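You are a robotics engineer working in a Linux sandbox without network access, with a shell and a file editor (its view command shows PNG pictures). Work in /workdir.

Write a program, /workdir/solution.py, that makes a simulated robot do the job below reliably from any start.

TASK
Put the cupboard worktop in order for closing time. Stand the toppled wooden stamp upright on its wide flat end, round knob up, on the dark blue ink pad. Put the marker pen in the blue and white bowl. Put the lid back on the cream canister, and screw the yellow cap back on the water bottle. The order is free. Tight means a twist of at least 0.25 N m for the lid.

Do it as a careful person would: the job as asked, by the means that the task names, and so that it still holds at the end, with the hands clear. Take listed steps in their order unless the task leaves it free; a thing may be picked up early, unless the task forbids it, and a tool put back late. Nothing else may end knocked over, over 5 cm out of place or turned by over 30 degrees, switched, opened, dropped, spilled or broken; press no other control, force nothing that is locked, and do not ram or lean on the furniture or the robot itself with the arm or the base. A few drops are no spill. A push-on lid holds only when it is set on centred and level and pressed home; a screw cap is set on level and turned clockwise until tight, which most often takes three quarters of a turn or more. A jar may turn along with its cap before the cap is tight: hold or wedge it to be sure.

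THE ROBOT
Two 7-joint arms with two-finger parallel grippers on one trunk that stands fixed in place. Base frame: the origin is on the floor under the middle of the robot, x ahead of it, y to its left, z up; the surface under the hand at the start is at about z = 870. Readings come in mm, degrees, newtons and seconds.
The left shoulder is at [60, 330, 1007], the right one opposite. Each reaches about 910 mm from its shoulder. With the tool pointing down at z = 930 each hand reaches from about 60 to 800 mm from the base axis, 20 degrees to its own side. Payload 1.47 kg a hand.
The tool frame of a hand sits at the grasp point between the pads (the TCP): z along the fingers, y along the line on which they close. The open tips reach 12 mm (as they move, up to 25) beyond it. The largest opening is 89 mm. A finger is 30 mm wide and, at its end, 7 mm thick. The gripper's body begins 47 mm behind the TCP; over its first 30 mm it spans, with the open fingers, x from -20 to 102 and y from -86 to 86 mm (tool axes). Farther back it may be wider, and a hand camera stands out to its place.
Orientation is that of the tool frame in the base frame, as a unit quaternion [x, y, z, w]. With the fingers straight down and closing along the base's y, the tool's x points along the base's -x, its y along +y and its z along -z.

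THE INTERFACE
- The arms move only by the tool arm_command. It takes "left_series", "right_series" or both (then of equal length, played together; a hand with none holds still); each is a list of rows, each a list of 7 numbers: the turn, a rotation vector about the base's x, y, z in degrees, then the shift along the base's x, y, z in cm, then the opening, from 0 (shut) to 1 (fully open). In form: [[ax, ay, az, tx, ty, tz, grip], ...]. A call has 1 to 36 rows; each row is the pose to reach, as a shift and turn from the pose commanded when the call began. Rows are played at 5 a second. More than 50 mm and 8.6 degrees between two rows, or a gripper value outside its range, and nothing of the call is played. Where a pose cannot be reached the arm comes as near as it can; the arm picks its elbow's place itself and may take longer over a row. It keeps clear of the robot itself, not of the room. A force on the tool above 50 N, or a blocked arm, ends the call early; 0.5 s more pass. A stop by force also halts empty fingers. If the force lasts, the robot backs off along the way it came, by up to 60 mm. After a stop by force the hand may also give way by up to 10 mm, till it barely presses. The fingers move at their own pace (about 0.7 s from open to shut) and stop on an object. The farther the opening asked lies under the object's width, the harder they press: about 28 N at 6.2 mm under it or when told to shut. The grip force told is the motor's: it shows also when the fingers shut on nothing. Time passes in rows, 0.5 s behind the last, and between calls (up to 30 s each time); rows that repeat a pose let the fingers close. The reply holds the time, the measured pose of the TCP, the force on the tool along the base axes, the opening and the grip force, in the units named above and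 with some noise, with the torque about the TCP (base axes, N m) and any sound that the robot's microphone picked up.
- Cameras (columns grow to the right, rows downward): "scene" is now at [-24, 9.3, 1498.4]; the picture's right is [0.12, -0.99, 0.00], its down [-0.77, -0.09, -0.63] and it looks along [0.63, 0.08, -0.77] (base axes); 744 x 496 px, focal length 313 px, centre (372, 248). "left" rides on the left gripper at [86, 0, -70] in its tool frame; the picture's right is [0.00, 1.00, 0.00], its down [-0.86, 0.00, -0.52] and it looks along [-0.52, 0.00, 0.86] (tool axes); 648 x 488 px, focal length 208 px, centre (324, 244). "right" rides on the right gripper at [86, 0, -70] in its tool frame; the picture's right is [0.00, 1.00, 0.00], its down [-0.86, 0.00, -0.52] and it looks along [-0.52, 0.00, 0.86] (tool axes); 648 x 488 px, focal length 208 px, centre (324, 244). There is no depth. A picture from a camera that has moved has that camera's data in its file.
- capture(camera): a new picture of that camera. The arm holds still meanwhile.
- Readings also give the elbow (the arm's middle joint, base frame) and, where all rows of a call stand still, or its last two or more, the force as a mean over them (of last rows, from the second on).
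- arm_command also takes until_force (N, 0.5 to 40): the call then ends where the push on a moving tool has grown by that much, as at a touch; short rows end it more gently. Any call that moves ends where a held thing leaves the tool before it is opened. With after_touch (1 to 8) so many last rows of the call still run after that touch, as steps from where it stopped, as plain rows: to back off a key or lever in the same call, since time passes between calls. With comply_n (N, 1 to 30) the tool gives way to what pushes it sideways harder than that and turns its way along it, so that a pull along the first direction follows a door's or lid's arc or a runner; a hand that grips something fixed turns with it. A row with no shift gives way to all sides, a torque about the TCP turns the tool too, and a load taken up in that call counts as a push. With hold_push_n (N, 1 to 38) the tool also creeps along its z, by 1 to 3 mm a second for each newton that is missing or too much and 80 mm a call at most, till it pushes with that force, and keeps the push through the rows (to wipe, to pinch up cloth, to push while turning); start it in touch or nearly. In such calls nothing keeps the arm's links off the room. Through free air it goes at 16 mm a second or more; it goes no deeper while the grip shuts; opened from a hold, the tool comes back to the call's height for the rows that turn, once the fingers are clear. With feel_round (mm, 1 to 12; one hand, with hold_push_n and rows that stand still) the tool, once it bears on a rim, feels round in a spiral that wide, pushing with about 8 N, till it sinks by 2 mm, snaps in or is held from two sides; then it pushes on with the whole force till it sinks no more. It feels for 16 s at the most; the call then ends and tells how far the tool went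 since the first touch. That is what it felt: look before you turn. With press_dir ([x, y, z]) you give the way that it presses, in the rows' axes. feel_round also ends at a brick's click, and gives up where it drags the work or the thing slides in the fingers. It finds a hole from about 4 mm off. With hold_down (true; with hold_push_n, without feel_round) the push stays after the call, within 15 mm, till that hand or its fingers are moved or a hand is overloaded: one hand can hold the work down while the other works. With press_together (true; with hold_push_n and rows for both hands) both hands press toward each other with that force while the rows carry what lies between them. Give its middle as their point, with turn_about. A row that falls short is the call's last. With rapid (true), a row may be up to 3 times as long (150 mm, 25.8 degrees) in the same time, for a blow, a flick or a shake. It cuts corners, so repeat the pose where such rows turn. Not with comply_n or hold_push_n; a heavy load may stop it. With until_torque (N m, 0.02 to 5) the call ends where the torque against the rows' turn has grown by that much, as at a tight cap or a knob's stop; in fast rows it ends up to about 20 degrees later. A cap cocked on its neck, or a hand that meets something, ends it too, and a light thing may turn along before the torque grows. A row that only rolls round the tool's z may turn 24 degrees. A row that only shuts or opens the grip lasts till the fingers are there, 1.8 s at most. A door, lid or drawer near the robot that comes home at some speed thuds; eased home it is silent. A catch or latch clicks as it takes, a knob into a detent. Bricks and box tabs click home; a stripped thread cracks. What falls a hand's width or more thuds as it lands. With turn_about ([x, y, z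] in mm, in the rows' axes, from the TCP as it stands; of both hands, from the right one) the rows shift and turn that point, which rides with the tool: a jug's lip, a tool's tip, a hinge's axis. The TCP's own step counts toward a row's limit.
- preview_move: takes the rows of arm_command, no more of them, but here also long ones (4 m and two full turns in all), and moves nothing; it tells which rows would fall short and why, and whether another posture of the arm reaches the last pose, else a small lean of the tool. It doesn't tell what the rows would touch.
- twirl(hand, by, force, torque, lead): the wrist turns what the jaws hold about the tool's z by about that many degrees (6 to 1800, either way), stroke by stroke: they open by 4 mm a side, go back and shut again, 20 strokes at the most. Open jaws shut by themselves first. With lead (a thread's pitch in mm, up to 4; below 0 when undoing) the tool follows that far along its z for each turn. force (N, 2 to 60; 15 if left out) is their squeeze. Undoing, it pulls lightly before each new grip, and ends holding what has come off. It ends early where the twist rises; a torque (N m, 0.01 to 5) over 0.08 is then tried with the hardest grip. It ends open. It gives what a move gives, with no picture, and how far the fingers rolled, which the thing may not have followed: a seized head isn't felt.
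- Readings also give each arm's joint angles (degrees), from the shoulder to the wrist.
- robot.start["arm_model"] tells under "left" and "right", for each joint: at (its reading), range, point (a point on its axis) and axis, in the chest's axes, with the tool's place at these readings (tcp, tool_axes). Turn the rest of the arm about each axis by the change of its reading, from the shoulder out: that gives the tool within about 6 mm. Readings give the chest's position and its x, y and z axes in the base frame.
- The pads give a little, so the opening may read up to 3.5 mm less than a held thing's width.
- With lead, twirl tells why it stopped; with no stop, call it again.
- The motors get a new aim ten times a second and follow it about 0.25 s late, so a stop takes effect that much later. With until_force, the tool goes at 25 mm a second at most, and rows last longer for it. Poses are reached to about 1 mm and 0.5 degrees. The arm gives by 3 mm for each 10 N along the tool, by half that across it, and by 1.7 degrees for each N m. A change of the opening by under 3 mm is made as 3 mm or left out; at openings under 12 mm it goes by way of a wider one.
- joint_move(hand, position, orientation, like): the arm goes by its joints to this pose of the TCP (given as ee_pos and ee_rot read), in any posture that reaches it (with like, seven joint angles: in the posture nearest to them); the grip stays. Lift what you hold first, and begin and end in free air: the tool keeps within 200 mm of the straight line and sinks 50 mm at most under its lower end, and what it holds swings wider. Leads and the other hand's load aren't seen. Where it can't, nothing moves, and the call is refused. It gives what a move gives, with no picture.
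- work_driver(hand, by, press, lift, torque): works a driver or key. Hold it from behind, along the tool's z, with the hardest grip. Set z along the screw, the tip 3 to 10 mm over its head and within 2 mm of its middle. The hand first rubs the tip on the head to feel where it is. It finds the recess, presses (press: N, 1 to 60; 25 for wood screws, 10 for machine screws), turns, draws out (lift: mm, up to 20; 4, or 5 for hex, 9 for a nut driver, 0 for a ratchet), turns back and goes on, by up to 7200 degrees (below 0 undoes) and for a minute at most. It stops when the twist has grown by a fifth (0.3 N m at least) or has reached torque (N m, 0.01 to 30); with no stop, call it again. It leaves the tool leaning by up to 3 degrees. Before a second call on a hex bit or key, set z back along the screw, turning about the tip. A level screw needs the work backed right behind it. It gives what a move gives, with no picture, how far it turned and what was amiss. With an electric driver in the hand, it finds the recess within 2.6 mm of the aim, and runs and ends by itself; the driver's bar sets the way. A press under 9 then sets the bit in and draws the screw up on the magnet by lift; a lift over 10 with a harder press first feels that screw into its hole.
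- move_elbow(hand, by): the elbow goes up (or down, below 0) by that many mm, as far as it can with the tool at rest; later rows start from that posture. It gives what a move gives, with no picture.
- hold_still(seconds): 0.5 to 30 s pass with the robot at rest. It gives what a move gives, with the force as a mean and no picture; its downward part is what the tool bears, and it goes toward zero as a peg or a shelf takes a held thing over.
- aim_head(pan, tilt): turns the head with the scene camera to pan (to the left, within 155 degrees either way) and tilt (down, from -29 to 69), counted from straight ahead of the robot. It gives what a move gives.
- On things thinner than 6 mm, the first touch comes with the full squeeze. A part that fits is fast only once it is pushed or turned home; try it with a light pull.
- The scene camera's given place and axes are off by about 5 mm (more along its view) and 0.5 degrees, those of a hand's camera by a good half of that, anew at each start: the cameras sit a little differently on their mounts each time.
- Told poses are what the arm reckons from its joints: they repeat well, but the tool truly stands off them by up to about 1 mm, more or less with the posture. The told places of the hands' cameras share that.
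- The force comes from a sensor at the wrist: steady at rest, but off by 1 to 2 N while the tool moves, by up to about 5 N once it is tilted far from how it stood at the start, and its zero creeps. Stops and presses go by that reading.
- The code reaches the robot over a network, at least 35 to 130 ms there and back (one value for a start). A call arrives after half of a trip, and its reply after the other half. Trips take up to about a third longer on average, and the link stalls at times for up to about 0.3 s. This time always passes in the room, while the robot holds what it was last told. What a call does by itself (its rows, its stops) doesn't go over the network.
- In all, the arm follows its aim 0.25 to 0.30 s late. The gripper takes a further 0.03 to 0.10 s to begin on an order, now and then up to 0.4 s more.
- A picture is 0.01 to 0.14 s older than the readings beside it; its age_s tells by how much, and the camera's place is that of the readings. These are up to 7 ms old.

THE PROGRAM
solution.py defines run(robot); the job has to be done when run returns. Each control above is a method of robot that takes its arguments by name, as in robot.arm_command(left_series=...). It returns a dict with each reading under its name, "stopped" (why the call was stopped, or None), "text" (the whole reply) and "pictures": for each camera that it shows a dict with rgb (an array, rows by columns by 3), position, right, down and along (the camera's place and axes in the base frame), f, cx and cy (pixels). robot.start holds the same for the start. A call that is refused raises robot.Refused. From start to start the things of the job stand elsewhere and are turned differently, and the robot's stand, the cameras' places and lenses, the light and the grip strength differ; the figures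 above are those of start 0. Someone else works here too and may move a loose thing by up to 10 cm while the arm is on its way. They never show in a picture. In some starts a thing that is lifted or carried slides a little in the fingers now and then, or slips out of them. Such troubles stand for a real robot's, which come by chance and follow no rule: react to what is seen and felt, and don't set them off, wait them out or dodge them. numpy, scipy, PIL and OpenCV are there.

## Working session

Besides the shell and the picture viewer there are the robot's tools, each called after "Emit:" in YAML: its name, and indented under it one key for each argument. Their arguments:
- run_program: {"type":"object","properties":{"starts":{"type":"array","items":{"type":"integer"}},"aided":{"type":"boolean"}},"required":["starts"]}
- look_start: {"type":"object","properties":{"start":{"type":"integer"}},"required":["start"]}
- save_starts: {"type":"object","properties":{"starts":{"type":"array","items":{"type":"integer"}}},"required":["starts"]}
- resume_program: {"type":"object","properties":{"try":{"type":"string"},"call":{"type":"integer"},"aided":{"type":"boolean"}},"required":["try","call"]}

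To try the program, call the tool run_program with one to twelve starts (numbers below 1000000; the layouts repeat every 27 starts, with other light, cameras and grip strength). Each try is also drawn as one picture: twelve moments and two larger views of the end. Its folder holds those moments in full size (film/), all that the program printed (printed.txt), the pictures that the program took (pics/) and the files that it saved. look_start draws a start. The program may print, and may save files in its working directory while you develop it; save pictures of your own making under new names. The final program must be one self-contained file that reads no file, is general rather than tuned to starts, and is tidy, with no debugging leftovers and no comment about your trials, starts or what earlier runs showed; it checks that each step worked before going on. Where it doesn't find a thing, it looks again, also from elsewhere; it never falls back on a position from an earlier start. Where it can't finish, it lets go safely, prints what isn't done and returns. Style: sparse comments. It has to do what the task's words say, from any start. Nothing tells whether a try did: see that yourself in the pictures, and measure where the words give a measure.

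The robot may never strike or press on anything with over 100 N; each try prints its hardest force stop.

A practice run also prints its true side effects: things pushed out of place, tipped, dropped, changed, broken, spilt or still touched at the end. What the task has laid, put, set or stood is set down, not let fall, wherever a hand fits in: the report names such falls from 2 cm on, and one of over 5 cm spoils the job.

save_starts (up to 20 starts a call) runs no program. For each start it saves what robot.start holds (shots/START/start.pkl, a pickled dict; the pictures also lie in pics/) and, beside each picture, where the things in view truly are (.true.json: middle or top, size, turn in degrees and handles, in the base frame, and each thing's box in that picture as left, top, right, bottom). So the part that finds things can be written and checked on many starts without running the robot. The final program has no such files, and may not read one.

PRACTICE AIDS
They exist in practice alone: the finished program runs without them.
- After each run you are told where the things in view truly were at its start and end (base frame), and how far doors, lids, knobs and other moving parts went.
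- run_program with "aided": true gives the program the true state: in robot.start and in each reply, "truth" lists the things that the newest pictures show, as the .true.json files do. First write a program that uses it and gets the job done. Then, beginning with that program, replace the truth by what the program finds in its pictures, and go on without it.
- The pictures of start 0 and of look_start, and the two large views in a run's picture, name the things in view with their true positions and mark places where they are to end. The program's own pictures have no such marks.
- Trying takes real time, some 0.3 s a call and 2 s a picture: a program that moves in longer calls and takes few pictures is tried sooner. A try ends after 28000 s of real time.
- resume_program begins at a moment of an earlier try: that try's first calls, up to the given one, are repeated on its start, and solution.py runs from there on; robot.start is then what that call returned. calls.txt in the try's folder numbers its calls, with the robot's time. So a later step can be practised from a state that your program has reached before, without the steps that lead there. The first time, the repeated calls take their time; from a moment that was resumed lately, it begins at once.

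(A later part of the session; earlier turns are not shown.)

View /workdir/runs/051_start402/film.png

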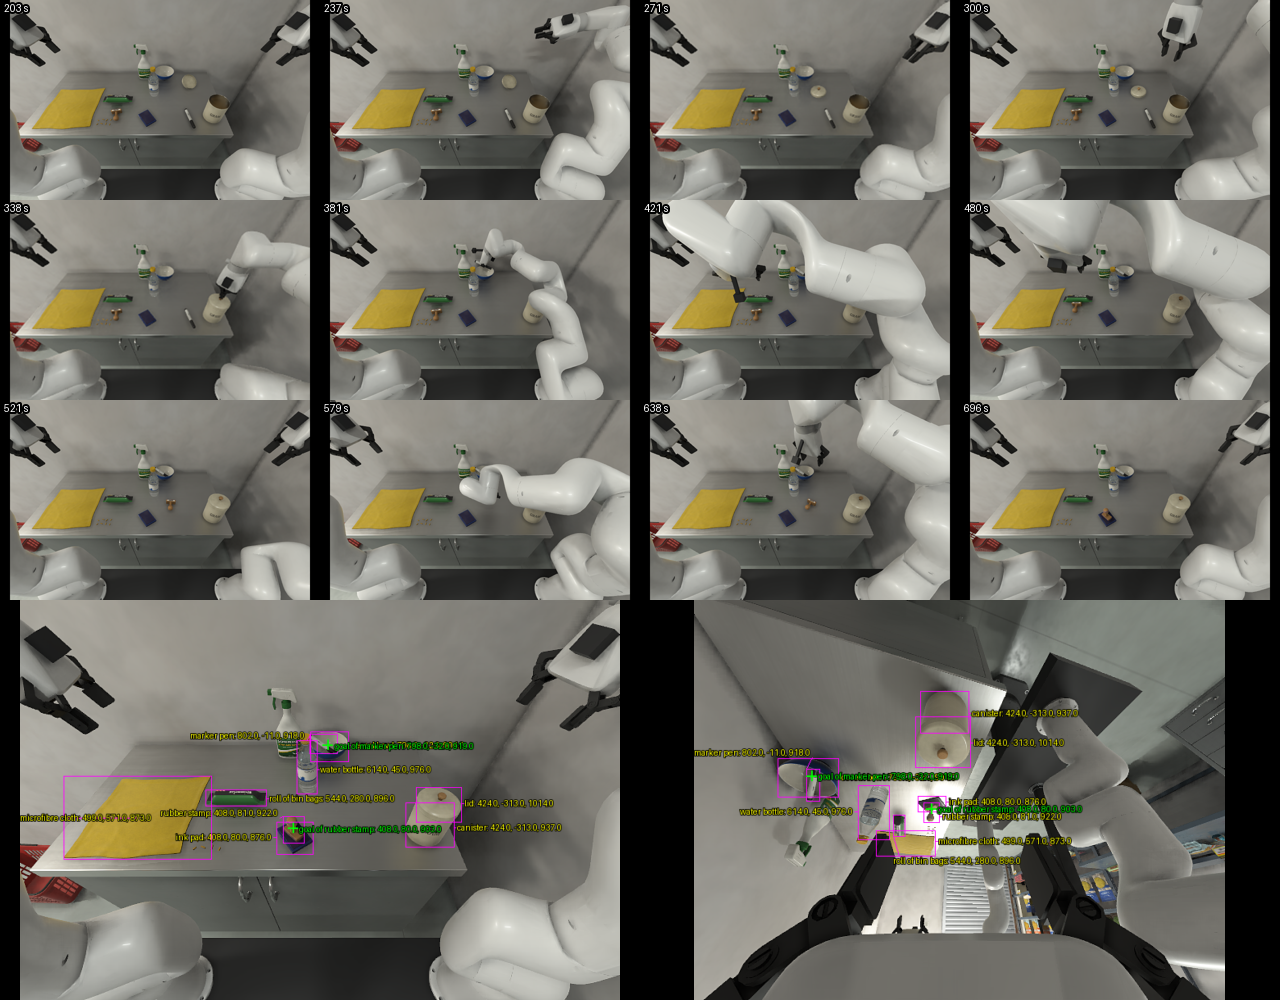

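```bash
cd /workdir; sed -n 1,300p src/50_worker.py
```

```text
# ---------------------------------------------------------------- moving and looking

WORKTOP = (190, 880, -520, 460)
SPHERE = np.vstack([lathe([(0.7, -0.7), (1, 0), (0.7, 0.7)], 8), EZ, -EZ])
FINDING_ORDER = ("canister", "bowl", "lid", "pad", "roll", "spray", "cap", "bottle", "stamp", "pen")


def around(p, reach):
    return p[0] - reach, p[0] + reach, p[1] - reach, p[1] + reach


def differs(name, a, b, by):
    points = np.vstack([cue.points for cue in KINDS[name].cues if cue.sign > 0])
    if KINDS[name].symmetry != 360:
        points = points[:1] * 0
    return np.linalg.norm(a(points) - b(points), axis=1).max() > by


def pad_fills_gap(pad, view):
    """The fingers may cover the pad's whole outline; then all that shows between them has to be its blue."""
    uv = view.pixels(pad(lattice(np.arange(-45, 46, 3), np.arange(-30, 31, 3), [PAD_H])))
    blue = sample(view.layers["navy"], uv)[sample(view.free, uv) > 0.99]
    return len(blue) > 8 and blue.mean() > 0.8


class Worker:
    """The robot, and what it knows of the worktop."""

    def __init__(self, robot):
        self.robot, self.state = robot, dict(robot.start)
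        chest = Pose(np.array(self.state["chest position"]), np.array(self.state["chest axes"]).T)
        self.arms = {hand: Arm(self.state["arm_model"][hand], chest) for hand in HANDS}
        self.mounts = {camera: np.zeros(6) for camera in ("scene", *HANDS)}
        self.seats = {hand: self.tool(hand).inverse()(self.state["pictures"][hand]["position"]) for hand in HANDS}
        self.aims = {hand: self.tool(hand) for hand in HANDS}
        self.grips = dict.fromkeys(HANDS, SPAN)
        self.at, self.loads, self.spots = {}, {}, None
        self.placed, self.parked, self.sightings = set(), set(), dict.fromkeys(HANDS, 0.25)
        self.wall, self.sounds, self.bottle_lift, self.setbacks = np.inf, "", 0.0, 0

    def call(self, control, **arguments):
        try:
            reply = getattr(self.robot, control)(**arguments)
        except self.robot.Refused as refusal:
            raise Trouble(f"{control} was refused: {refusal}")
        self.state.update(reply)
        self.sounds += reply.get("heard", "") + " "
        return reply

    def tool(self, hand):
        return Pose(np.array(self.state[hand + "_ee_pos"], float),
                    Rotation.from_quat(self.state[hand + "_ee_rot"]).as_matrix())

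    def joints(self, hand):
        return np.array(self.state[hand + "_joint angles"], float)

    def opening(self, hand):
        return self.state[hand + "_opening"]

    def held(self, hand):
        return self.tool(hand) @ self.loads[hand].grasp

    def play(self, hand, steps, **guards):
        grip = float(np.clip(self.grips[hand] / SPAN, 0, 1))
        rows = [[*map(float, turn), *map(float, shift / 10), grip] for turn, shift in steps]
        reply = self.call("arm_command", **{hand + "_series": rows}, **guards)
        aim = Pose(self.aims[hand].p + steps[-1][1], spin(steps[-1][0]) @ self.aims[hand].R)
        short = any("out of reach" in key for key in reply) or not aim.near(self.tool(hand), 8, 3)
        lost = short or reply["stopped"] or "hold_push_n" in guards
        self.aims[hand] = self.tool(hand) if lost else aim
        self.check_load(hand)
        return reply

    def stand(self, hand, rows, **guards):
        return self.play(hand, [(0 * EZ, 0 * EZ)] * rows, **guards)

    def move(self, hand, goal, pace=40.0, feel=None):
        """Moves the tool straight to a pose, `pace` mm a row; with `feel` (N), tells whether a touch ended it."""
        self.parked.discard(hand)
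        for _ in range(3):
            shift, turn = goal.p - self.aims[hand].p, turn_between(self.aims[hand].R, goal.R)
            size = max(np.linalg.norm(shift) / pace, np.linalg.norm(turn) / min(8, pace / 2))
            if size < 0.01:
                return False
            count = int(size) + 1
            steps = [(turn * t, shift * t) for t in np.minimum(np.arange(1, count + 2) / count, 1)[:36]]
            stopped = self.play(hand, steps, **({"until_force": feel} if feel else {}))["stopped"]
            if stopped and not feel:
                raise Trouble(f"the {hand} hand was stopped: {stopped}")
            if stopped or (count <= 36 and goal.near(self.tool(hand), 8, 3)):
                return bool(stopped)
        raise Trouble(f"the {hand} hand fell short of its goal")

    def settle(self, hand, goal):
        for _ in range(3):
            if goal.near(self.tool(hand), 0.8, 0.6):
                break
            self.aims[hand] = self.tool(hand)
            self.move(hand, goal, 15)

    def spread(self, hand, opening):
        self.grips[hand] = opening
        self.stand(hand, 2)

    def check_load(self, hand):
        load = self.loads.get(hand)
        if load and self.opening(hand) < load.width / 2:
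            del self.loads[hand]
            raise Trouble(f"the {load.name} slipped out of the fingers")

    def room(self, hand, skip=(), other=None):
        other = self.joints(OTHER[hand]) if other is None else other
        things = {name: pose for name, pose in self.at.items() if name not in skip}
        if "stamp" in things:
            things["foot"] = things["stamp"]
        balls = self.arms[OTHER[hand]].balls(other, SPAN)
        balls[:4, 3] += 50  # The controller keeps this far from the other upper arm.
        return Room(things, self.wall, balls)

    def plan(self, hand, task):
        # After setbacks the choice is varied, as the same way might fail in the same way.
        whims = np.random.default_rng(self.setbacks).uniform(0, 10 * min(self.setbacks, 3), len(task.options))
        task = task._replace(options=[(cost + whim, key) for (cost, key), whim in zip(task.options, whims)])
        return plan(hand, self.arms[hand], self.room(hand), task, self.joints(hand), self.opening(hand))

    def set_out(self, way, opening):
        """Follows a plan up to the pose over its route; False if the controller knows no such way."""
        hand, (out, raised, entry, _) = way.hand, way.lead
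        pace = 28 if hand in self.loads else 42
        for pose in (out, raised):
            if np.linalg.norm(pose.p - self.tool(hand).p) > 8:
                self.move(hand, pose, pace)
        if hand not in self.loads:
            self.grips[hand] = opening
        if way.posture is None:
            self.move(hand, entry, pace)
            return True
        try:
            stopped = self.call("joint_move", hand=hand, position=entry.p.tolist(), like=way.posture.tolist(),
                                orientation=Rotation.from_matrix(entry.R).as_quat().tolist())["stopped"]
        except Trouble:
            return False
        self.parked.discard(hand)
        self.aims[hand] = self.tool(hand) if stopped else entry
        self.stand(hand, 1)
        if stopped:
            raise Trouble(f"the {hand} arm was stopped: {stopped}")
        return True

    def go(self, hand, task):
        """Goes to the start of one of the task's routes and returns that route, or None if there is no way."""
        for _ in range(3):
            way = self.plan(hand, task)
            if way is None:
                break
            if self.set_out(way, task.opening):
                self.move(hand, way.lead[-1], 28)
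                return task.route(way.key)
            task = without(task, way.key)
        return None

    def lift(self, hand, by):
        tool = self.aims[hand] = self.tool(hand)
        self.move(hand, aloft(self.arms[hand], tool, min(tool.p[2] + by, HIGH + 60)), 8, feel=12)

    def park(self, hand):
        for _ in range(6):
            load = self.loads.get(hand)
            if hand in self.parked or (not load and self.go(hand, parking(hand))):
                break
            if self.go(hand, drawing_back(hand, self.tool(hand).R, load)):
                if not load:
                    self.go(hand, parking(hand))
                break
            self.lift(hand, 50)
        else:
            raise Trouble(f"the {hand} arm has no free way back")
        self.parked.add(hand)

    def view(self, camera, picture, target=None):
        """A picture without what the arms cover; given a target, without what they cover of that thing."""
        if camera in HANDS:
            picture = {**picture, "position": self.tool(camera)(self.seats[camera])}
        view, parts, depth = View(camera, picture, self.mounts[camera]), [], np.inf
        if target:
            depth = np.linalg.norm(self.at[target](KINDS[target].outlines[0].points.mean(0)) - view.told.p)
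        for hand in HANDS:
            if hand == camera:
                parts += [self.tool(hand)(part) for part in gripper_parts(self.opening(hand))]
            else:
                balls = self.arms[hand].balls(self.joints(hand), self.opening(hand))
                parts += [b[:3] + b[3] * SPHERE for b in balls if np.linalg.norm(b[:3] - view.told.p) < depth]
        if camera in HANDS and self.sightings[camera] < 0.5 and self.opening(camera) > SPAN - 0.6:
            self.calibrate(camera, view)
        return view.hiding(parts)

    def calibrate(self, hand, view):
        """Finds how a hand's camera sits on its mount from the clearest sight of the open fingers so far."""
        before = view.mount.copy()
        quality = fit({"fingers": self.tool(hand)}, [view], [0] * 6, None, [hand], (12, 6, 3, 1.5))[1]["fingers"]
        if quality > self.sightings[hand]:
            self.sightings[hand] = quality
        else:
            view.mount[:] = before

    def look(self, camera, target=None):
        return self.view(camera, self.call("capture", camera=camera)["pictures"][camera], target)

    def past_loads(self, view):
        return view.hiding([self.held(hand)(np.vstack([o.points for o in KINDS[load.name].outlines]))
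                            for hand, load in self.loads.items() if load.name != "bottle"])

    def fitted(self, name, pose, views):
        """A thing's pose as fitted to the pictures, and the share of its outline that bears it out."""
        poses, quality = fit({name: pose}, views)
        if name == "stamp" and abs(pose.R[2, 1]) > 0.85 and "pad" in self.at:
            for _ in range(2):
                rest = propped(poses[name], self.at["pad"])
                if not rest.near(poses[name], 1, 1):
                    poses, quality = fit({name: rest}, views, (30, 30, 0.5, 5, 5, 30), STANDING.shifted(rest(KNOB)))
        return poses[name], quality[name]

    def find(self, name, views, area=WORKTOP, least=0.5):
        others = Room({n: pose for n, pose in self.at.items() if n != name and not self.together(n, name)})
        poses = search(name, views, area, TOP, others)
        if name in ("stamp", "cap", "pen") and "pad" in self.at:
            parts = [EZ * 15, KINDS[name].cues[0].points.mean(0)]
            poses += [pose for pose in search(name, views, around(self.at["pad"].p, 80), TOP + PAD_H, others)
                      if over_pad(pose(parts), self.at["pad"]).any()]
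        if name == "lid" and name in self.placed:
            poses += search(name, views, area, TOP + LID_SEAT, others)
        # The cloth's corners and the print on labels are yellow too, but lack the cap's outline.
        best, most = None, 0.62 if name == "cap" else 0.0
        for pose in poses:
            pose, quality = self.fitted(name, pose, views)
            value = score(name, pose, views)[0]
            if value > least and value * (0.5 + quality) > most:
                best, most = pose, value * (0.5 + quality)
        return best

    def together(self, a, b):
        return any({a, b} == {name, HOMES[name]} for name in self.placed - {"stamp"})

    def loose(self):
        """The things that can be looked for; of two that are put together, one leads."""
        led = {"cap": "cap", "lid": "canister", "pen": "pen"}
        skip = [led.get(name) for name in self.placed] + [load.name for load in self.loads.values()]
        return [name for name in FINDING_ORDER if name not in skip]

    def note(self, name, pose):
        for other in self.at:
            if self.together(name, other):
                self.at[other] = self.at[other].shifted((pose.p - self.at[name].p) * [1, 1, 0])
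        self.at[name] = pose

    def survey(self, views, names=None):
        """Finds things anew, and returns those that these views do not show."""
        missing = []
        for name in names or self.loose():
            pose = self.find(name, views)
            if pose:
                self.note(name, pose)
            else:
                missing.append(name)
        backs = {"bowl": BOWL_R, "spray": 40, "lid": LID_R, "bottle": BOTTLE_R, "canister": CANISTER_R}
        self.wall = max([self.at[n].p[0] + size for n, size in backs.items() if n in self.at] + [740])
        return missing

    def refresh(self, views):
        """Follows up things that have left their places, and tells whether there were any."""
        changed = False
        for name in [name for name in self.loose() if name in self.at]:
            pose = self.at[name]
            value, seen = score(name, pose, views)
            if seen and value < 0.6 and fit({name: pose}, views, (2, 2, 0, 0, 0, 2), reaches=(3,))[1][name] < 0.5:
                found = self.find(name, views, around(pose.p, 140), max(0.55, value + 0.22))
                if found and differs(name, pose, found, 12):
                    self.note(name, found)
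                    changed = True
        return changed

    def locate(self, name, views, least=0.3):
        """Measures where a thing is from close by."""
        def rated(guess):
            pose, quality = self.fitted(name, guess, views)
            value, seen = score(name, pose, views)
            return quality * (0.6 + (value if seen else 0.25)), pose
        best = rated(self.at[name])
        elsewhere = best[0] < least + 0.1 and self.find(name, views, around(self.at[name].p, 140), 0.4)
        if elsewhere:
            best = max(best, rated(elsewhere), key=lambda item: item[0])
        if best[0] >= least:
            self.at[name] = best[1]
        elif name != "pad" or not pad_fills_gap(self.at[name], views[0]):
            raise Trouble(f"the {name} is not where it was")

    def measure_load(self, hand, view):
        """Measures how the held thing sits between the pads: as it was taken, or else after sliding there."""
        load, tool = self.loads[hand], self.tool(hand)
        if load.name == DISH:
```

```bash
cd /workdir; python3 dev/lv.py runs/051_start402 t 153 158; python3 dev/lv.py runs/051_start402 t 193 197; python3 dev/lv.py runs/051_start402 p 157 196 235; cat dev/lv.py | head -70
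```

```text
153 t 494.2 arm_com r [453.3, 279.6, 1009.7] F[0.1, -0.1, -0.4] op31.2   
154 t 497.4 arm_com r [420.6, 67.1, 986.3] F[0.4, -0.7, -0.8] op31.2   
155 t   0.0 capture right  
156 t   0.0 capture scene  
157 t   0.0 capture right  
      load [42.   0.3 51.6] [-101.3  -87.9   53.7] stamp [406.5  80.1 961.6] err [ 2.5 -1.9 -1.4] lean 0.5 5
      TROUBLE locate the pad is not where it was
      located pad [406.5  80.5 876.5] err [-1.5  0.5  0.5]
      TROUBLE approach the pad is not where it was
      TROUBLE stand_stamp the pad is not where it was
   > recover
   > park left
158 t 500.2 arm_com r [420.1, 67.4, 1025.9] F[0.2, -0.3, -0.9] op31.2 until_force=12  
   > put_down right
193 t 571.6 arm_com r [417.5, 65.2, 951.5] F[0.1, 0.1, -0.5] op61.9   
194 t   0.0 capture right  
195 t   0.0 capture scene  
196 t   0.0 capture right  
      load [ 6.5 -0.1 33.8] [-101.7 -101.6   41. ] stamp [406.9  80.6 961.6] err [ 0.9 -0.4 -0.4] lean 0.3 2
      TROUBLE locate the pad is not where it was
      located pad [406.5  80.9 876.5] err [-1.5  0.9  0.5]
      TROUBLE approach the pad is not where it was
      TROUBLE stand_stamp the pad is not where it was
   > recover
   > park left
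197 t 574.5 arm_com r [417.0, 65.4, 991.4] F[0.1, -0.3, -0.9] op61.9 until_force=12  
   > put_down right
"""lv.py RUN [t|e|p idx...]  timeline / errors / pictures"""
from vt import *
def load(run):
    if not run.startswith('runs'): run=glob.glob(f'/workdir/runs/{int(run):03d}_*')[0]
    return pickle.load(open(run+'/log.pkl','rb'))
def P(x): return Pose(x[1],x[2])
def captures(L):
    out=[]; n=0
    for i,e in enumerate(L):
        if e['kind']=='call':
            n+=1
            if e['pics']:
                nxt=next((x for x in L[i+1:] if x['kind']=='call' and not x['pics']),None) or [x for x in L if 'at' in x][-1]
                out.append((n,e,nxt))
    return out
def worker(L):
    class Rb: start=L[0]['state']
    return Tidier(Rb)
def getview(L,e,mounts=None,w=None):
    w=w or worker(L); w.state.update(e['state']); cam,pic=next(iter(e['pics'].items())); pic={**pic,'rgb':cv2.imdecode(pic['rgb'],1)}
    if mounts is not None: w.mounts=mounts
    v=w.view(cam,pic); v.rgb=pic['rgb']; return v,w
def truth(tr):
    out={}
    for t in tr or []:
        n=t['name']
        if n=='lid': n='cap' if t['size'][0]<50 else 'lid'
        else: n={v:k for k,v in NM.items()}.get(n,n)
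        out[n]=t
    return out
MID={'upturned lid':22,'cap':6.6,'bottle':106.5,'canister':67.5,'lid':22,'pad':6.5,'bowl':34,'pen':0,'stamp':39,'spray':135,'roll':26}
def timeline(L,lo=0,hi=9999):
    n=0; T={}; cpu=0
    for e in L:
        if e['kind']=='call':
            n+=1; r=e['reply']; a=e['args']; T.update(truth(r.get('truth'))); dc=e['cpu']-cpu; cpu=e['cpu']; s=e['state']
            if not lo<=n<=hi: continue
            h=a.get('hand') or ('left' if 'left_series' in a else 'right' if 'right_series' in a else None)
            o=f"{n:3d} t{r.get('time',0):6.1f} "+(f'[cpu {dc:.0f}] ' if dc>1.5 else '')+e['control'][:7]+' '+a.get('camera','')
            if h:
                s=e['state']; o+=f"{h[0]} {s[h+'_ee_pos']} F{s[h+'_force']} op{s[h+'_opening']} "+' '.join(f'{k}={v}' for k,v in a.items() if k in('until_force','hold_push_n','feel_round','until_torque','by'))
            extra={k:v for k,v in r.items() if k not in('truth','text','time','taken') and not k.startswith(('left','right','chest','head','stopped'))}
            print(o,(r.get('stopped') or '')[:90],extra or '')
        elif lo<=n<=hi:
            if e['kind']=='trouble': print('      TROUBLE',e['fn'],e['text'])
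            elif e['kind']=='in' and e['fn'] not in('locate','measure_load','refresh','survey'): print('   >',e['fn'],*e['args'])
            elif e['kind']=='out':
                def err(name,pose):
                    c=pose(EZ*MID[name]); return f"{name} {c}"+(f" err {c-np.array(T[name]['centre'])}" if name in T else '')
                if e['fn']=='locate' and e['args'][0] in e['at']: print('      located',err(e['args'][0],P(e['at'][e['args'][0]])))
                if e['fn']=='measure_load' and e['args'][0] in e['loads']:
                    h=e['args'][0]; l=e['loads'][h]; g=P(l[2]); tool=Pose(np.array(s[h+'_ee_pos']),Rotation.from_quat(s[h+'_ee_rot']).as_matrix())
                    print('      load',g.p,Rotation.from_matrix(g.R).as_rotvec(degrees=True),err(l[1],tool@g),'lean %.1f'%(tool@g).lean,T.get(l[1],{}).get('tilt',''))
                if e['fn']=='get_ready':
                    for k,v in e['at'].items(): print('      ',err(k,P(v)))
                    print('      ',{k:np.round(v,2).tolist() for k,v in e['mounts'].items()})
def pictures(L,ix,scale=0.7,cols=3,plain=False):
    ims=[];tags=[]
    for n,e,nxt in captures(L):
        if n in ix or not ix:
            v,w=getview(L,e,nxt['mounts']); poses={k:P(x) for k,x in nxt['at'].items()}
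            for h,l in nxt['loads'].items():
                if l[1]!='bottle': poses[l[1]]=w.tool(h)@P(l[2])
            ims.append(v.rgb if plain else overlay(v,poses)); tags.append(f'{n} {v.camera}')
    mont(ims,min(cols,len(ims)),'/tmp/m.png',scale,tags)
if __name__=='__main__':
    L=load(sys.argv[1]); mode=sys.argv[2]; ix=[int(a) for a in sys.argv[3:]]
    if mode=='t': timeline(L,*ix)
    else: pictures(L,ix,1.0 if 0<len(ix)<=4 else 0.7,2 if 0<len(ix)<=4 else 3,mode=='r')
```

View /tmp/m.png

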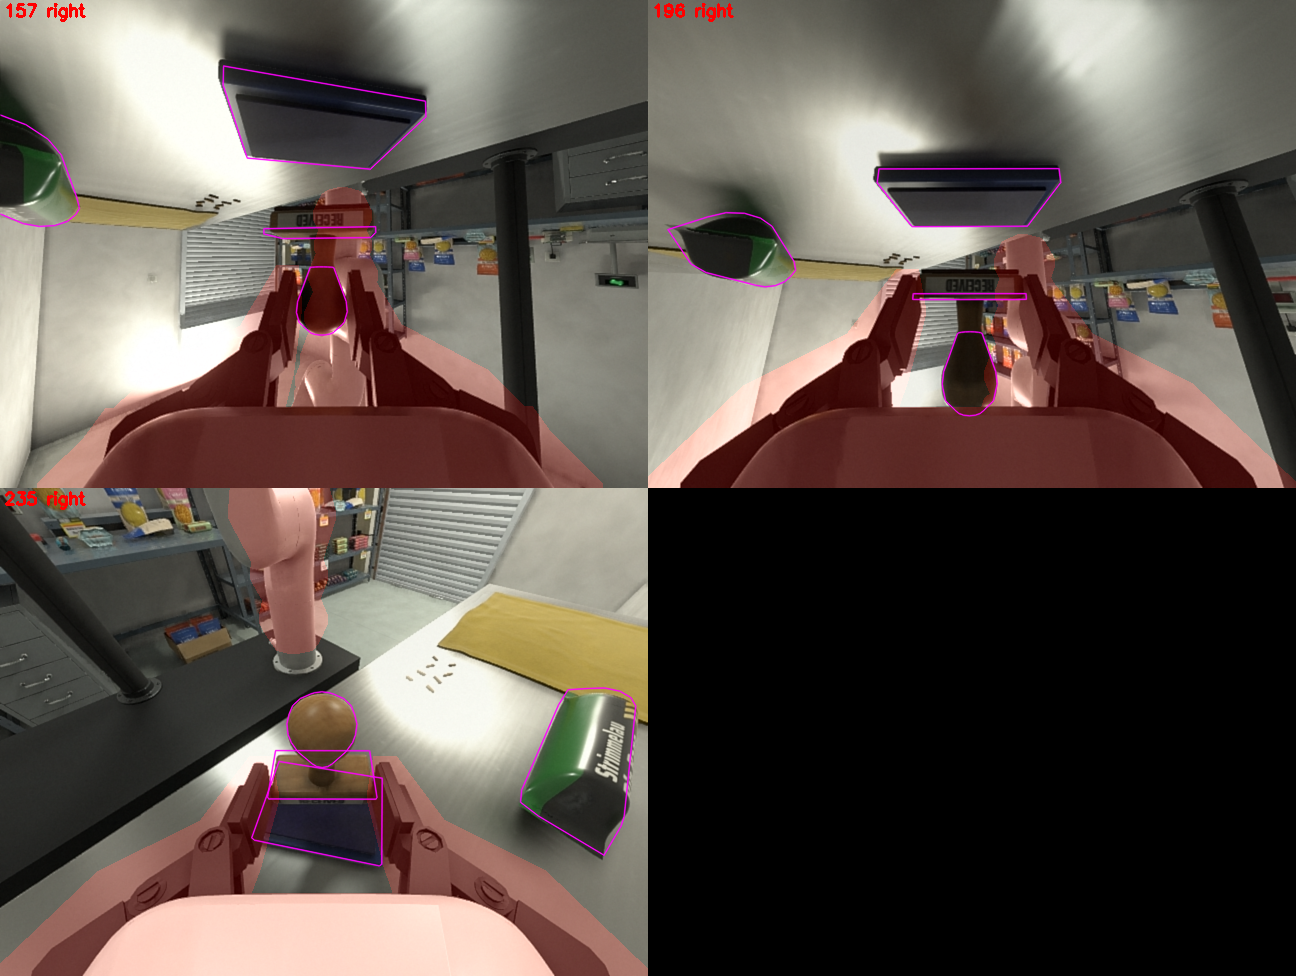

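```bash
cd /workdir; cat src/20_things.py; sed -n 1,252p src/30_vision.py
```

```text
# ---------------------------------------------------------------- the things

# A cue is a set of points that show a colour (or lack it, with sign -1); an outline is a convex
# part whose edge is looked for. A rest is a way in which the thing can lie on a flat top.
Cue = namedtuple("Cue", "colour points sign normals", defaults=(1, None))
Outline = namedtuple("Outline", "colour points")
Kind = namedtuple("Kind", "cues outlines symmetry rests solids")

STANDING = Pose(np.zeros(3), np.eye(3))
CAP_R, CAP_H, CAP_GRASP = 15.6, 12.8, 27.1
BOTTLE_R, BOTTLE_WAIST, BOTTLE_H, RING_H, CAP_SEAT = 32.0, 60.0, 213.0, 199.4, 203.0
CANISTER_R, CANISTER_H = 53.0, 135.0
LID_R, LID_H, LID_CROWN, LID_SEAT, SKIRT = 56.0, 44.0, 25.0, 122.0, 3.0
PAD_H = 13.0
PEN_R, PEN_HALF = 9.0, 67.5
BOWL_R, BOWL_H = 75.0, 68.0
BOWL_INSIDE = np.array([(0, 11), (28, 12), (42, 20), (55, 32), (65, 47), (72, 68)], float)
KNOB = np.array([0.0, 0.0, 61.0])
DISH = "upturned lid"
HOMES = {"cap": "bottle", "lid": "canister", "pen": "bowl", "stamp": "pad"}
WANTED = {"cap": "tight on the bottle", "lid": "on the canister", "pen": "in the bowl", "stamp": "standing on the pad"}


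def disc(radius, z):
    return np.vstack([lathe([(radius, z)], 14), lathe([(radius / 2, z)], 6)])


def wall(colour, profile, sink=0.0):
    points = lathe(profile, 20)
    return Cue(colour, points, 1, outward(points) - EZ * sink)


def faces(colour, parts):
    return Cue(colour, np.vstack([points for _, points in parts]), 1,
               np.vstack([np.tile(normal, (len(points), 1)) for normal, points in parts]))


def label(angles, heights):
    """Points on the oval body of the spray bottle."""
    return np.array([heading(a) * [55, 29, 0] + EZ * z for a in angles for z in heights])


def along_x(points):
    return points[:, [2, 0, 1]]


KINDS = {
    "cap": Kind(
        [Cue("yellow", disc(11, 12)), *(Cue("yellow", lathe([(r, 7)], 16), -1) for r in (25, 38))],
        [Outline("gold", lathe([(CAP_R, 0), (CAP_R, 11.6), (14.8, CAP_H)]))],
        0, [STANDING], [("post", CAP_R, 0, CAP_H)]),
    "bottle": Kind(
        [wall("trace", [(15, RING_H)], -0.3), Cue("warm", lathe([(29, RING_H)], 16), -1),
         Cue("water", lathe([(12, 112), (12, 126), (10, 140)], 5)),
         Cue("warm", lathe([(14, 70), (14, 105)], 5), -1)],
        [Outline("gold", lathe([(15.7, RING_H - 2.1), (15.7, RING_H + 2.1)]))],
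        0, [STANDING], [("post", BOTTLE_R, 0, 150), ("post", 25, 150, 175), ("post", 17, 175, 218)]),
    "canister": Kind(
        [Cue("inside", disc(44, CANISTER_H)), Cue("inside", lathe([(61, CANISTER_H)], 20), -1)],
        [Outline("inside", lathe([(51.3, CANISTER_H - 1.2)]))],
        0, [STANDING], [("post", CANISTER_R, 0, CANISTER_H)]),
    "lid": Kind(
        [Cue("cream", lathe([(46, 20), (34, 22)], 12)), Cue("wood", disc(5, 39))],
        [Outline("cream", lathe([(54.9, -0.5), (55, 14.5), (53.3, 18), (49.3, 20.6)])),
         Outline("wood", lathe([(8.6, 34.6), (11.1, 38.6), (8.6, 42.6)], 24))],
        0, [STANDING], [("post", LID_R, 0, LID_CROWN), ("post", 11, LID_CROWN, LID_H)]),
    "pad": Kind(
        [Cue("navy", lattice((-43, -22, 0, 22, 43), (-28, -10, 10, 28), [PAD_H])),
         Cue("navy", np.vstack([lattice((-40, -20, 0, 20, 40), (-44, 44), [8]),
                                lattice((-59, 59), (-26, -9, 9, 26), [8])]), -1)],
        [Outline("navy", lattice((-49.1, 49.1), (-34, 34), (1.5, 10)))],
        180, [STANDING], [("box", (-50, -35, 0), (50, 35, PAD_H))]),
    "bowl": Kind(
        [wall("blue", [(68, 48), (73, 60)], 0.6), Cue("ivory", disc(55, BOWL_H)),
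         Cue("ivory", lathe([(88, BOWL_H)], 20), -1)],
        [Outline("ivory", lathe([(73, BOWL_H - 0.5)]))],
        0, [STANDING], [("shell", BOWL_INSIDE)]),
    "pen": Kind(
        [Cue("dark", lattice((23, 33, 43, 53, 62), (-4, 4), [0])),
         Cue("light", lattice((-54, -42, -30, -18, -6, 8), (-3, 3), [2])),
         Cue("dark", np.vstack([lattice((25, 42, 60), (-19, 19), [0]), [[80, 0, 0]]]), -1),
         Cue("light", lattice((-50, -25, 0), (-16, 16), [0]), -1)],
        [Outline("black", along_x(lathe([(9, 19), (9, 66)], 12))),
         Outline("black", along_x(lathe([(8.2, -67), (8.2, -59)], 12)))],
        360, [Pose(EZ * PEN_R, np.eye(3))], [("box", (-PEN_HALF, -9, -9), (PEN_HALF, 9, 9))]),
    "stamp": Kind(
        [Cue("wood", np.vstack([lattice((-9, 0, 9), [0], (52, 60)), lattice([0], [0], (26, 35, 44, 72))])),
         faces("grain", [(EZ, lattice((-26, -17, 17, 26), (-9, 9), [18]))]
               + [(s * EX, lattice([s * 31], (-8, 8), (7, 14))) for s in (-1, 1)]
               + [(s * EY, lattice((-28, -14, 14, 28), [s * 16], [16.5])) for s in (-1, 1)]),
         Cue("wood", np.vstack([lattice((-24, 24), [0], (48, 62, 76)), lattice((-12, 12), [0], [90]),
                                lattice((-40, 40), [0], (5, 15))]), -1)],
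        [Outline("wood", lattice((-30.8, 30.8), (-15.5, 15.5), (14.6, 17.6))),
         Outline("wood", lathe([(7.3, 37), (14.7, 57), (15.3, 63), (13.6, 69), (7.8, 74.5), (1, 77)], 16))],
        360, [Pose(EZ * 16, spin(EX * 90)), STANDING, Pose(EZ * 31, spin(EY * 104))],
        [("box", (-31, -16, 0), (31, 16, 18)), ("box", (-15, -15, 18), (15, 15, 78))]),
    "foot": Kind([], [], 0, [], [("box", (-31, -16, 0), (31, 16, 18))]),
    "spray": Kind(
        [Cue("leafy", lattice((-7, 7), [0], (214, 224))),
         Cue("leafy", np.array([(-38, 0, 212), (-39, 0, 224), (-47, 0, 260), (0, 0, 219)])),
         faces("leafy", [(heading(a), label([a], (16, 38, 60, 88))) for a in (-130, -110, -90, -70, -50)]),
         Cue("green", np.vstack([label((-115, -90, -65), (112, -10)), lattice((-64, 64), [0], (30, 70))]), -1)],
        [Outline("green", lathe([(16.5, 210), (16.5, 229)], 16)),
         Outline("green", lattice((-55, -40), (-8, 8), (252, 269))),
         *(Outline("green", label((a, a + 29), (8, 98))) for a in (-148, -119, -90, -61))],
        360, [STANDING],
        [("box", (-57, -20, 0), (57, 20, 130)), ("box", (-42, -31, 0), (42, 31, 130)),
         ("box", (-44, -25, 130), (44, 25, 200)), ("box", (-60, -20, 200), (60, 20, 273))]),
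    "roll": Kind(
        [Cue("wrapper", lattice((-80, -55, -28, 0, 28, 55, 80), (-14, 0, 14), [28])),
         faces("green", [(np.array([0, y, z - 26]) / 26, lattice((-60, -30, 0, 30, 60), [y], [z]))
                         for y, z in ((13, 48), (20, 42), (25, 33))]),
         Cue("green", lattice((-60, -30, 0, 30, 60), (0, -10), [51]), -1),
         Cue("wrapper", np.vstack([lattice((-60, 0, 60), (-44, 44), [28]), lattice((-110, 110), [0], [28])]), -1)],
        [Outline("wrapper", np.vstack([along_x(lathe([(25.5, -73), (25.5, 73)], 16)) + EZ * 26.5,
                                       lattice((-94, 94), (-25, 25), [26])]))],
        360, [STANDING], [("box", (-84, -27, 0), (84, 27, 55)), ("box", (-97, -27, 0), (97, 27, 36))]),
    "fingers": Kind(
        [], [Outline("black", np.vstack([lattice((-15.4, 14), [side * 44.95], (11.8, -18)),
                                         lattice([14], [side * 52.7], (11.8, 2))])) for side in (-1, 1)], 0, [], []),
}
KINDS[DISH] = KINDS["lid"]._replace(
    cues=[Cue("cream", disc(47, 4)), Cue("cream", lathe([(70, 8)], 20), -1), Cue("wood", disc(14, 4), -1)],
    outlines=KINDS["lid"].outlines[:1], symmetry=360, rests=[Pose(EZ * 39.3, spin(EY * 149))])


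def over_pad(points, pad):
    return np.all(np.abs(pad.inverse()(points)[:, :2]) < (52, 37), 1)


def propped(stamp, pad):
    """The pose of a stamp on its side, with those of its three ends raised that lie over the pad."""
    ends = stamp([(-26, 0, 9), (26, 0, 9), KNOB])
    rise = TOP + 16 + PAD_H * over_pad(ends, pad) - ends[:, 2]
    ahead, aside, up = np.linalg.solve(np.c_[(ends - stamp.p)[:, :2], np.ones(3)], rise)
    return Pose(stamp.p + EZ * up, spin(np.degrees([aside, -ahead, 0])) @ stamp.R)
# ---------------------------------------------------------------- vision

def colour_layers(rgb):
    """Soft masks of the colours that matter, balanced on the grey top and walls."""
    image = cv2.GaussianBlur(np.asarray(rgb, np.float32), (0, 0), 0.7)
    grey = image[::4, ::4].reshape(-1, 3) + 1.0
    grey = grey[(grey.mean(1) > 45) & (grey.mean(1) < 220)]
    tint = np.log(grey / grey.mean(1, keepdims=True))
    cast = np.median(tint, 0)
    for width in (0.06, 0.03, 0.02):
        near = np.abs(tint - cast).max(1) < width
        cast = np.median(tint[near], 0) if near.any() else cast
    image = image / (np.exp(cast) * np.median(grey.mean(1))).astype(np.float32)
    log = np.log(image + 0.06)
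    red, blue, shine = log[..., 0] - log[..., 1], log[..., 2] - log[..., 1], image.mean(2)
    small = cv2.resize(np.clip(shine * 100, 0, 255).astype(np.uint8), None, fx=0.25, fy=0.25)
    around = cv2.resize(cv2.medianBlur(small, 21), shine.shape[::-1]).astype(np.float32) / 100
    contrast = shine / (around + 0.01)
    plain = ramp(np.hypot(red, blue), 0.22, 0.12)
    green = ramp(red, -0.15, -0.35) * ramp(blue, -0.1, -0.3)
    dark = ramp(contrast, 0.7, 0.42) * plain
    hue = ramp(red, -0.08, 0.0) * ramp(-blue - 2.0 * red, -0.03, 0.05)
    yellow = ramp(blue, -0.11, -0.42) * hue
    wood = ramp(red, 0.04, 0.11) * ramp(red - blue, 0.09, 0.22) * ramp(2.6 * red + blue, 0.0, 0.08)
    return {
        "yellow": yellow,
        "gold": ramp(blue, -0.02, -0.24) * hue,
        "trace": cv2.blur(cv2.dilate(yellow, np.ones((3, 3))), (3, 3)),
        "warm": ramp(blue, -0.16, -0.3),
        "water": 0.15 + 0.85 * ramp(blue - red, 0.02, 0.09) * ramp(blue, 0.3, 0.2) * ramp(blue, -0.06, -0.02),
        "leafy": cv2.dilate(green, np.ones((5, 5))),
        "wood": wood,
        "grain": 0.15 + 0.85 * cv2.dilate(wood, np.ones((3, 3))),
        "navy": ramp(blue, 0.13, 0.3) * ramp(red, -0.4, -0.25),
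        "blue": ramp(blue, 0.15, 0.35) * ramp(red, -0.12, -0.32),
        "cream": ramp(blue, -0.04, -0.095) * ramp(blue, -0.27, -0.19) * ramp(shine, 0.3, 0.45),
        "ivory": ramp(cv2.GaussianBlur(blue, (0, 0), 0.8), -0.012, -0.052) * ramp(blue, -0.27, -0.19),
        "inside": np.maximum(ramp(blue, -0.15, -0.26) * ramp(red, 0.04, 0.1) * ramp(shine, 0.95, 0.7),
                             ramp(shine, 0.25, 0.15)),
        "light": ramp(contrast, 0.95, 1.25) * plain,
        "wrapper": np.maximum(green, dark),
        "green": green,
        "dark": dark,
        "black": 2.0 - 2.0 * np.minimum(shine, 1.5),
    }


def sample(image, uv, border=0.0):
    flat = np.nan_to_num(uv.reshape(-1, 2), nan=-9.0).clip(-9, 9999).astype(np.float32) - 0.5
    count = len(flat)
    grid = np.resize(flat, (-(-count // 1000), 1000, 2))
    values = cv2.remap(image, grid, None, cv2.INTER_LINEAR, borderValue=border)
    return values.ravel()[:count].reshape(uv.shape[:-1])


class View:
    """A picture with its camera; `mount` corrects the camera's told place (shift, turn)."""

    def __init__(self, camera, picture, mount):
        self.camera, self.mount, self.focal = camera, mount, picture["f"]
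        self.centre = np.array([picture["cx"], picture["cy"]])
        axes = np.array([picture["right"], picture["down"], picture["along"]], float).T
        self.told = Pose(np.array(picture["position"], float), Rotation.from_matrix(axes).as_matrix())
        self.layers = colour_layers(picture["rgb"])
        self.free = np.ones(picture["rgb"].shape[:2], np.float32)

    def hiding(self, parts):
        """The same view, but for what these convex sets of points cover."""
        hidden = np.zeros(self.free.shape, np.uint8)
        for part in parts:
            uv = self.pixels(part)
            uv = uv[np.isfinite(uv[:, 0])].clip(-3000, 3000)
            if len(uv) > 2:
                cv2.fillConvexPoly(hidden, cv2.convexHull(uv.astype(np.int32)), 1)
        view = copy(self)
        view.free = self.free * (1 - cv2.dilate(hidden, np.ones((9, 9), np.uint8)))
        return view

    def eye(self, mount=None):
        mount = self.mount if mount is None else mount
        return self.told @ Pose(mount[:3], spin(mount[3:]))

    def pixels(self, points, mount=None):
        eye = self.eye(mount)
        local = (points - eye.p) @ eye.R
        depth = np.where(local[..., 2:] > 5, local[..., 2:], np.nan)
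        return self.centre + self.focal * local[..., :2] / depth


def support(cues, places, turns, views):
    """How well each view bears out each pose, from 0 to 1; NaN where it does not show the place."""
    table = np.ones((len(views), len(places)))
    for cue in cues:
        points = places[:, None] + cue.points @ np.swapaxes(turns, 1, 2)
        for row, view in zip(table, views):
            uv = view.pixels(points)
            wanted = np.ones(points.shape[:2])
            if cue.normals is not None:
                ray = view.eye().p - points
                facing = np.sum(ray * (cue.normals @ np.swapaxes(turns, 1, 2)), 2)
                wanted = (facing > 0.1 * np.linalg.norm(ray, axis=2)) * 1.0
            weight = wanted * sample(view.free, uv)
            share = np.sum(weight * sample(view.layers[cue.colour], uv), 1) / (weight.sum(1) + 1e-6)
            share = share if cue.sign > 0 else (1.0 - share) ** 2
            row *= np.where(weight.sum(1) > 0.5 * wanted.sum(1), share, np.where(wanted.any(1), np.nan, 0.35))
    return table


def agreement(table):
    """The views' joint support, the best counting most as glare or other things may spoil some; and their weight."""
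    ranked = -np.sort(-np.sqrt(table), 0)
    weights = 0.62 ** np.arange(len(table))[:, None] * np.isfinite(ranked)
    return np.nansum(ranked * weights, 0) / (0.5 + 0.5 * np.maximum(weights.sum(0), 1)), weights.sum(0)


def score(name, pose, views):
    value, seen = agreement(support(KINDS[name].cues, pose.p[None], pose.R[None], views))
    return float(value[0] * (0.5 + 0.5 / max(seen[0], 1))), bool(seen[0])


def search(name, views, area, floor, room):
    """For each of its rests, the best pose of a thing at height `floor` in the free room of area (x0, x1, y0, y1)."""
    kind = KINDS[name]
    step = 4.0 if kind.symmetry == 0 else 7.0
    grid = lattice(np.arange(area[0], area[1], step), np.arange(area[2], area[3], step), [floor])
    yaws = np.arange(0, max(kind.symmetry, 1), 15.0)
    found = []
    for rest in kind.rests:
        first = kind.cues[0]
        anchor = rest(first.points.mean(0))
        spots = grid + EZ * anchor[2]
        if kind.symmetry == 0:
            hint = support([first._replace(points=first.points[::2], normals=None)],
                           grid + rest.p, rest.R[None], views)
        else:
            blot = Cue(first.colour, lathe([(5, 0)], 5))
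            hint = support([blot], spots, np.eye(3)[None], views)
        hint = agreement(hint)[0]
        order = np.argsort(-hint)[:6000 if kind.symmetry == 0 else 1500]
        spots = spots[order[hint[order] > 0.15]]
        spots = spots[room.gap(spots * [1, 1, 0] + EZ * (floor + 6), 0) > 2]
        if not len(spots):
            continue

        def rate(spots, yaws):
            turns = spin(yaws[:, None] * EZ)
            places = spots + turns @ (rest.p - anchor)
            return agreement(support(kind.cues, places, turns @ rest.R, views))[0], places, turns @ rest.R

        tried, angles = np.repeat(spots, len(yaws), 0), np.tile(yaws, len(spots))
        values, peaks = rate(tried, angles)[0], []
        for _ in range(4):
            best = np.argmax(values)
            spot, yaw = tried[best], angles[best]
            for size in (3.0, 1.5):
                steps = lattice(*[np.arange(-2, 3) * size] * 2, np.arange(-2, 3) * size * 1.5 * bool(kind.symmetry))
                fine, places, turns = rate(spot + steps * [1, 1, 0], yaw + steps[:, 2])
                k = np.argmax(fine)
                spot, yaw = spot + steps[k] * [1, 1, 0], yaw + steps[k, 2]
            peaks.append((fine[k], Pose(places[k], turns[k])))
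            values[np.linalg.norm(tried - tried[best], axis=1) < 20] = -1
        found.append(max(peaks, key=lambda peak: peak[0])[1])
    return found


def edges(name, outline, pose, view, reach):
    """Model points on the outline, their image normals, where the picture has that edge, and how many were sought."""
    uv = view.pixels(pose(outline.points))
    if not np.isfinite(uv).all():
        return None
    ring = cv2.convexHull(uv.astype(np.float32), returnPoints=False).ravel()
    ring = np.append(ring, ring[0])
    run = np.r_[0, np.cumsum(np.linalg.norm(np.diff(uv[ring], axis=0), axis=1))]
    count = int(np.clip(run[-1] / 3, 8, 60))
    marks = (np.arange(count) + 0.5) * run[-1] / count
    side = np.searchsorted(run, marks) - 1
    part = ((marks - run[side]) / np.diff(run)[side])[:, None]
    points = outline.points[ring[side]] * (1 - part) + outline.points[ring[side + 1]] * part
    tangent = uv[ring[side + 1]] - uv[ring[side]]
    normal = tangent[:, ::-1] * [1, -1] / np.linalg.norm(tangent, axis=1, keepdims=True)
    spot = view.pixels(pose(points))
    normal *= np.sign(np.sum(normal * (spot - uv.mean(0)), 1, keepdims=True))
    sought = sample(view.free, spot) > 0.99
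    for other in KINDS[name].outlines:
        if other is not outline and other.colour == outline.colour:
            hull = cv2.convexHull(np.nan_to_num(view.pixels(pose(other.points))).astype(np.float32))
            sought &= [cv2.pointPolygonTest(hull, tuple(p), True) < -2 for p in spot]
    reach = np.clip(reach * view.focal / np.linalg.norm(pose.p - view.told.p), 2.0, 25.0)
    offsets = np.arange(-reach - 1.5, reach + 1.6, 0.25)
    line = spot[:, None] + offsets[:, None] * normal[:, None]
    profile, clear = sample(view.layers[outline.colour], line), sample(view.free, line)
    drop = (profile[:, :-12] - profile[:, 12:]) * (np.minimum(clear[:, :-12], clear[:, 12:]) > 0.99)
    middle = offsets[6:-6]
    best = np.argmax(drop * (1 - 0.4 * (middle / reach) ** 2), 1)
    rows = np.arange(count)
    slope = np.maximum(-np.diff(profile, axis=1), 0)[rows[:, None], best[:, None] + np.arange(12)]
    offset = offsets[best] + 0.25 * (slope @ (np.arange(12) + 0.5)) / (slope.sum(1) + 1e-9)
    good = sought & (drop[rows, best] > 0.4)
    level = np.sum(normal * spot, 1) + offset
    return points[good], normal[good], level[good], sought.sum()


def fit(poses, views, slack=(40, 40, 0, 0, 0, 30), frame=None, cameras=(), reaches=(8, 4, 2)):
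    """Fits the things' outlines to the edges seen, and with them the mounts of the named cameras.

    slack says how far each part of a pose (shift, turn) may be off, about the thing's origin or in `frame`.
    Returns the poses and, for each, the share of its outline that was found in place.
    """
    names = list(poses)
    # The last unknown of each thing is by how many pixels blur makes it look fatter.
    slack = np.r_[slack, 0.9]
    free = [np.flatnonzero(slack * [1, 1, 1, 1, 1, bool(KINDS[n].symmetry), 1]) for n in names]
    cuts = np.cumsum([len(f) for f in free] + [6] * len(cameras))
    mounts = [next(v.mount for v in views if v.camera == c) for c in cameras]
    spread = np.concatenate([slack[f] for f in free] + [[3, 3, 3, 0.4, 0.4, 0.4]] * len(cameras))
    x = np.concatenate([np.zeros(len(f)) for f in free] + mounts)

    def unpack(x):
        pieces, moved, fat = np.split(x, cuts[:-1]), {}, {}
        for name, index, piece in zip(names, free, pieces):
            change = np.zeros(7)
            change[index] = piece
            pivot = frame or STANDING.shifted(poses[name].p)
            moved[name] = pivot @ Pose(change[:3], spin(change[3:6])) @ pivot.inverse() @ poses[name]
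            fat[name] = change[6]
        return moved, fat, dict(zip(cameras, pieces[len(names):]))

    def misses(x):
        moved, fat, mount = unpack(x)
        return [np.sum(normal * view.pixels(moved[name](points), mount.get(view.camera)), 1) + fat[name] - level
                for name, view, (points, normal, level, _) in seen]

    def cost(x):
        miss = np.nan_to_num(np.concatenate(misses(x)))
        return np.r_[0.5 * miss / np.sqrt(1 + np.abs(miss) / soft), x / spread]

    for reach in reaches:
        moved, soft = unpack(x)[0], reach / 8
        seen = [(n, v, edges(n, o, moved[n], v, reach)) for n in names for v in views for o in KINDS[n].outlines]
        seen = [item for item in seen if item[2] is not None]
        if not seen:
            return poses, dict.fromkeys(names, 0.0)
        x = least_squares(cost, x, x_scale=np.minimum(spread, 3), max_nfev=12).x
        for mount, new in zip(mounts, unpack(x)[2].values()):
            mount[:] = new
    hits, total = dict.fromkeys(names, 0), dict.fromkeys(names, 1)
    for (name, _, found), miss in zip(seen, misses(x)):
        hits[name] += np.sum(np.abs(miss) < 1.2)
        total[name] += found[3]
    return unpack(x)[0], {n: hits[n] / total[n] for n in names}
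```

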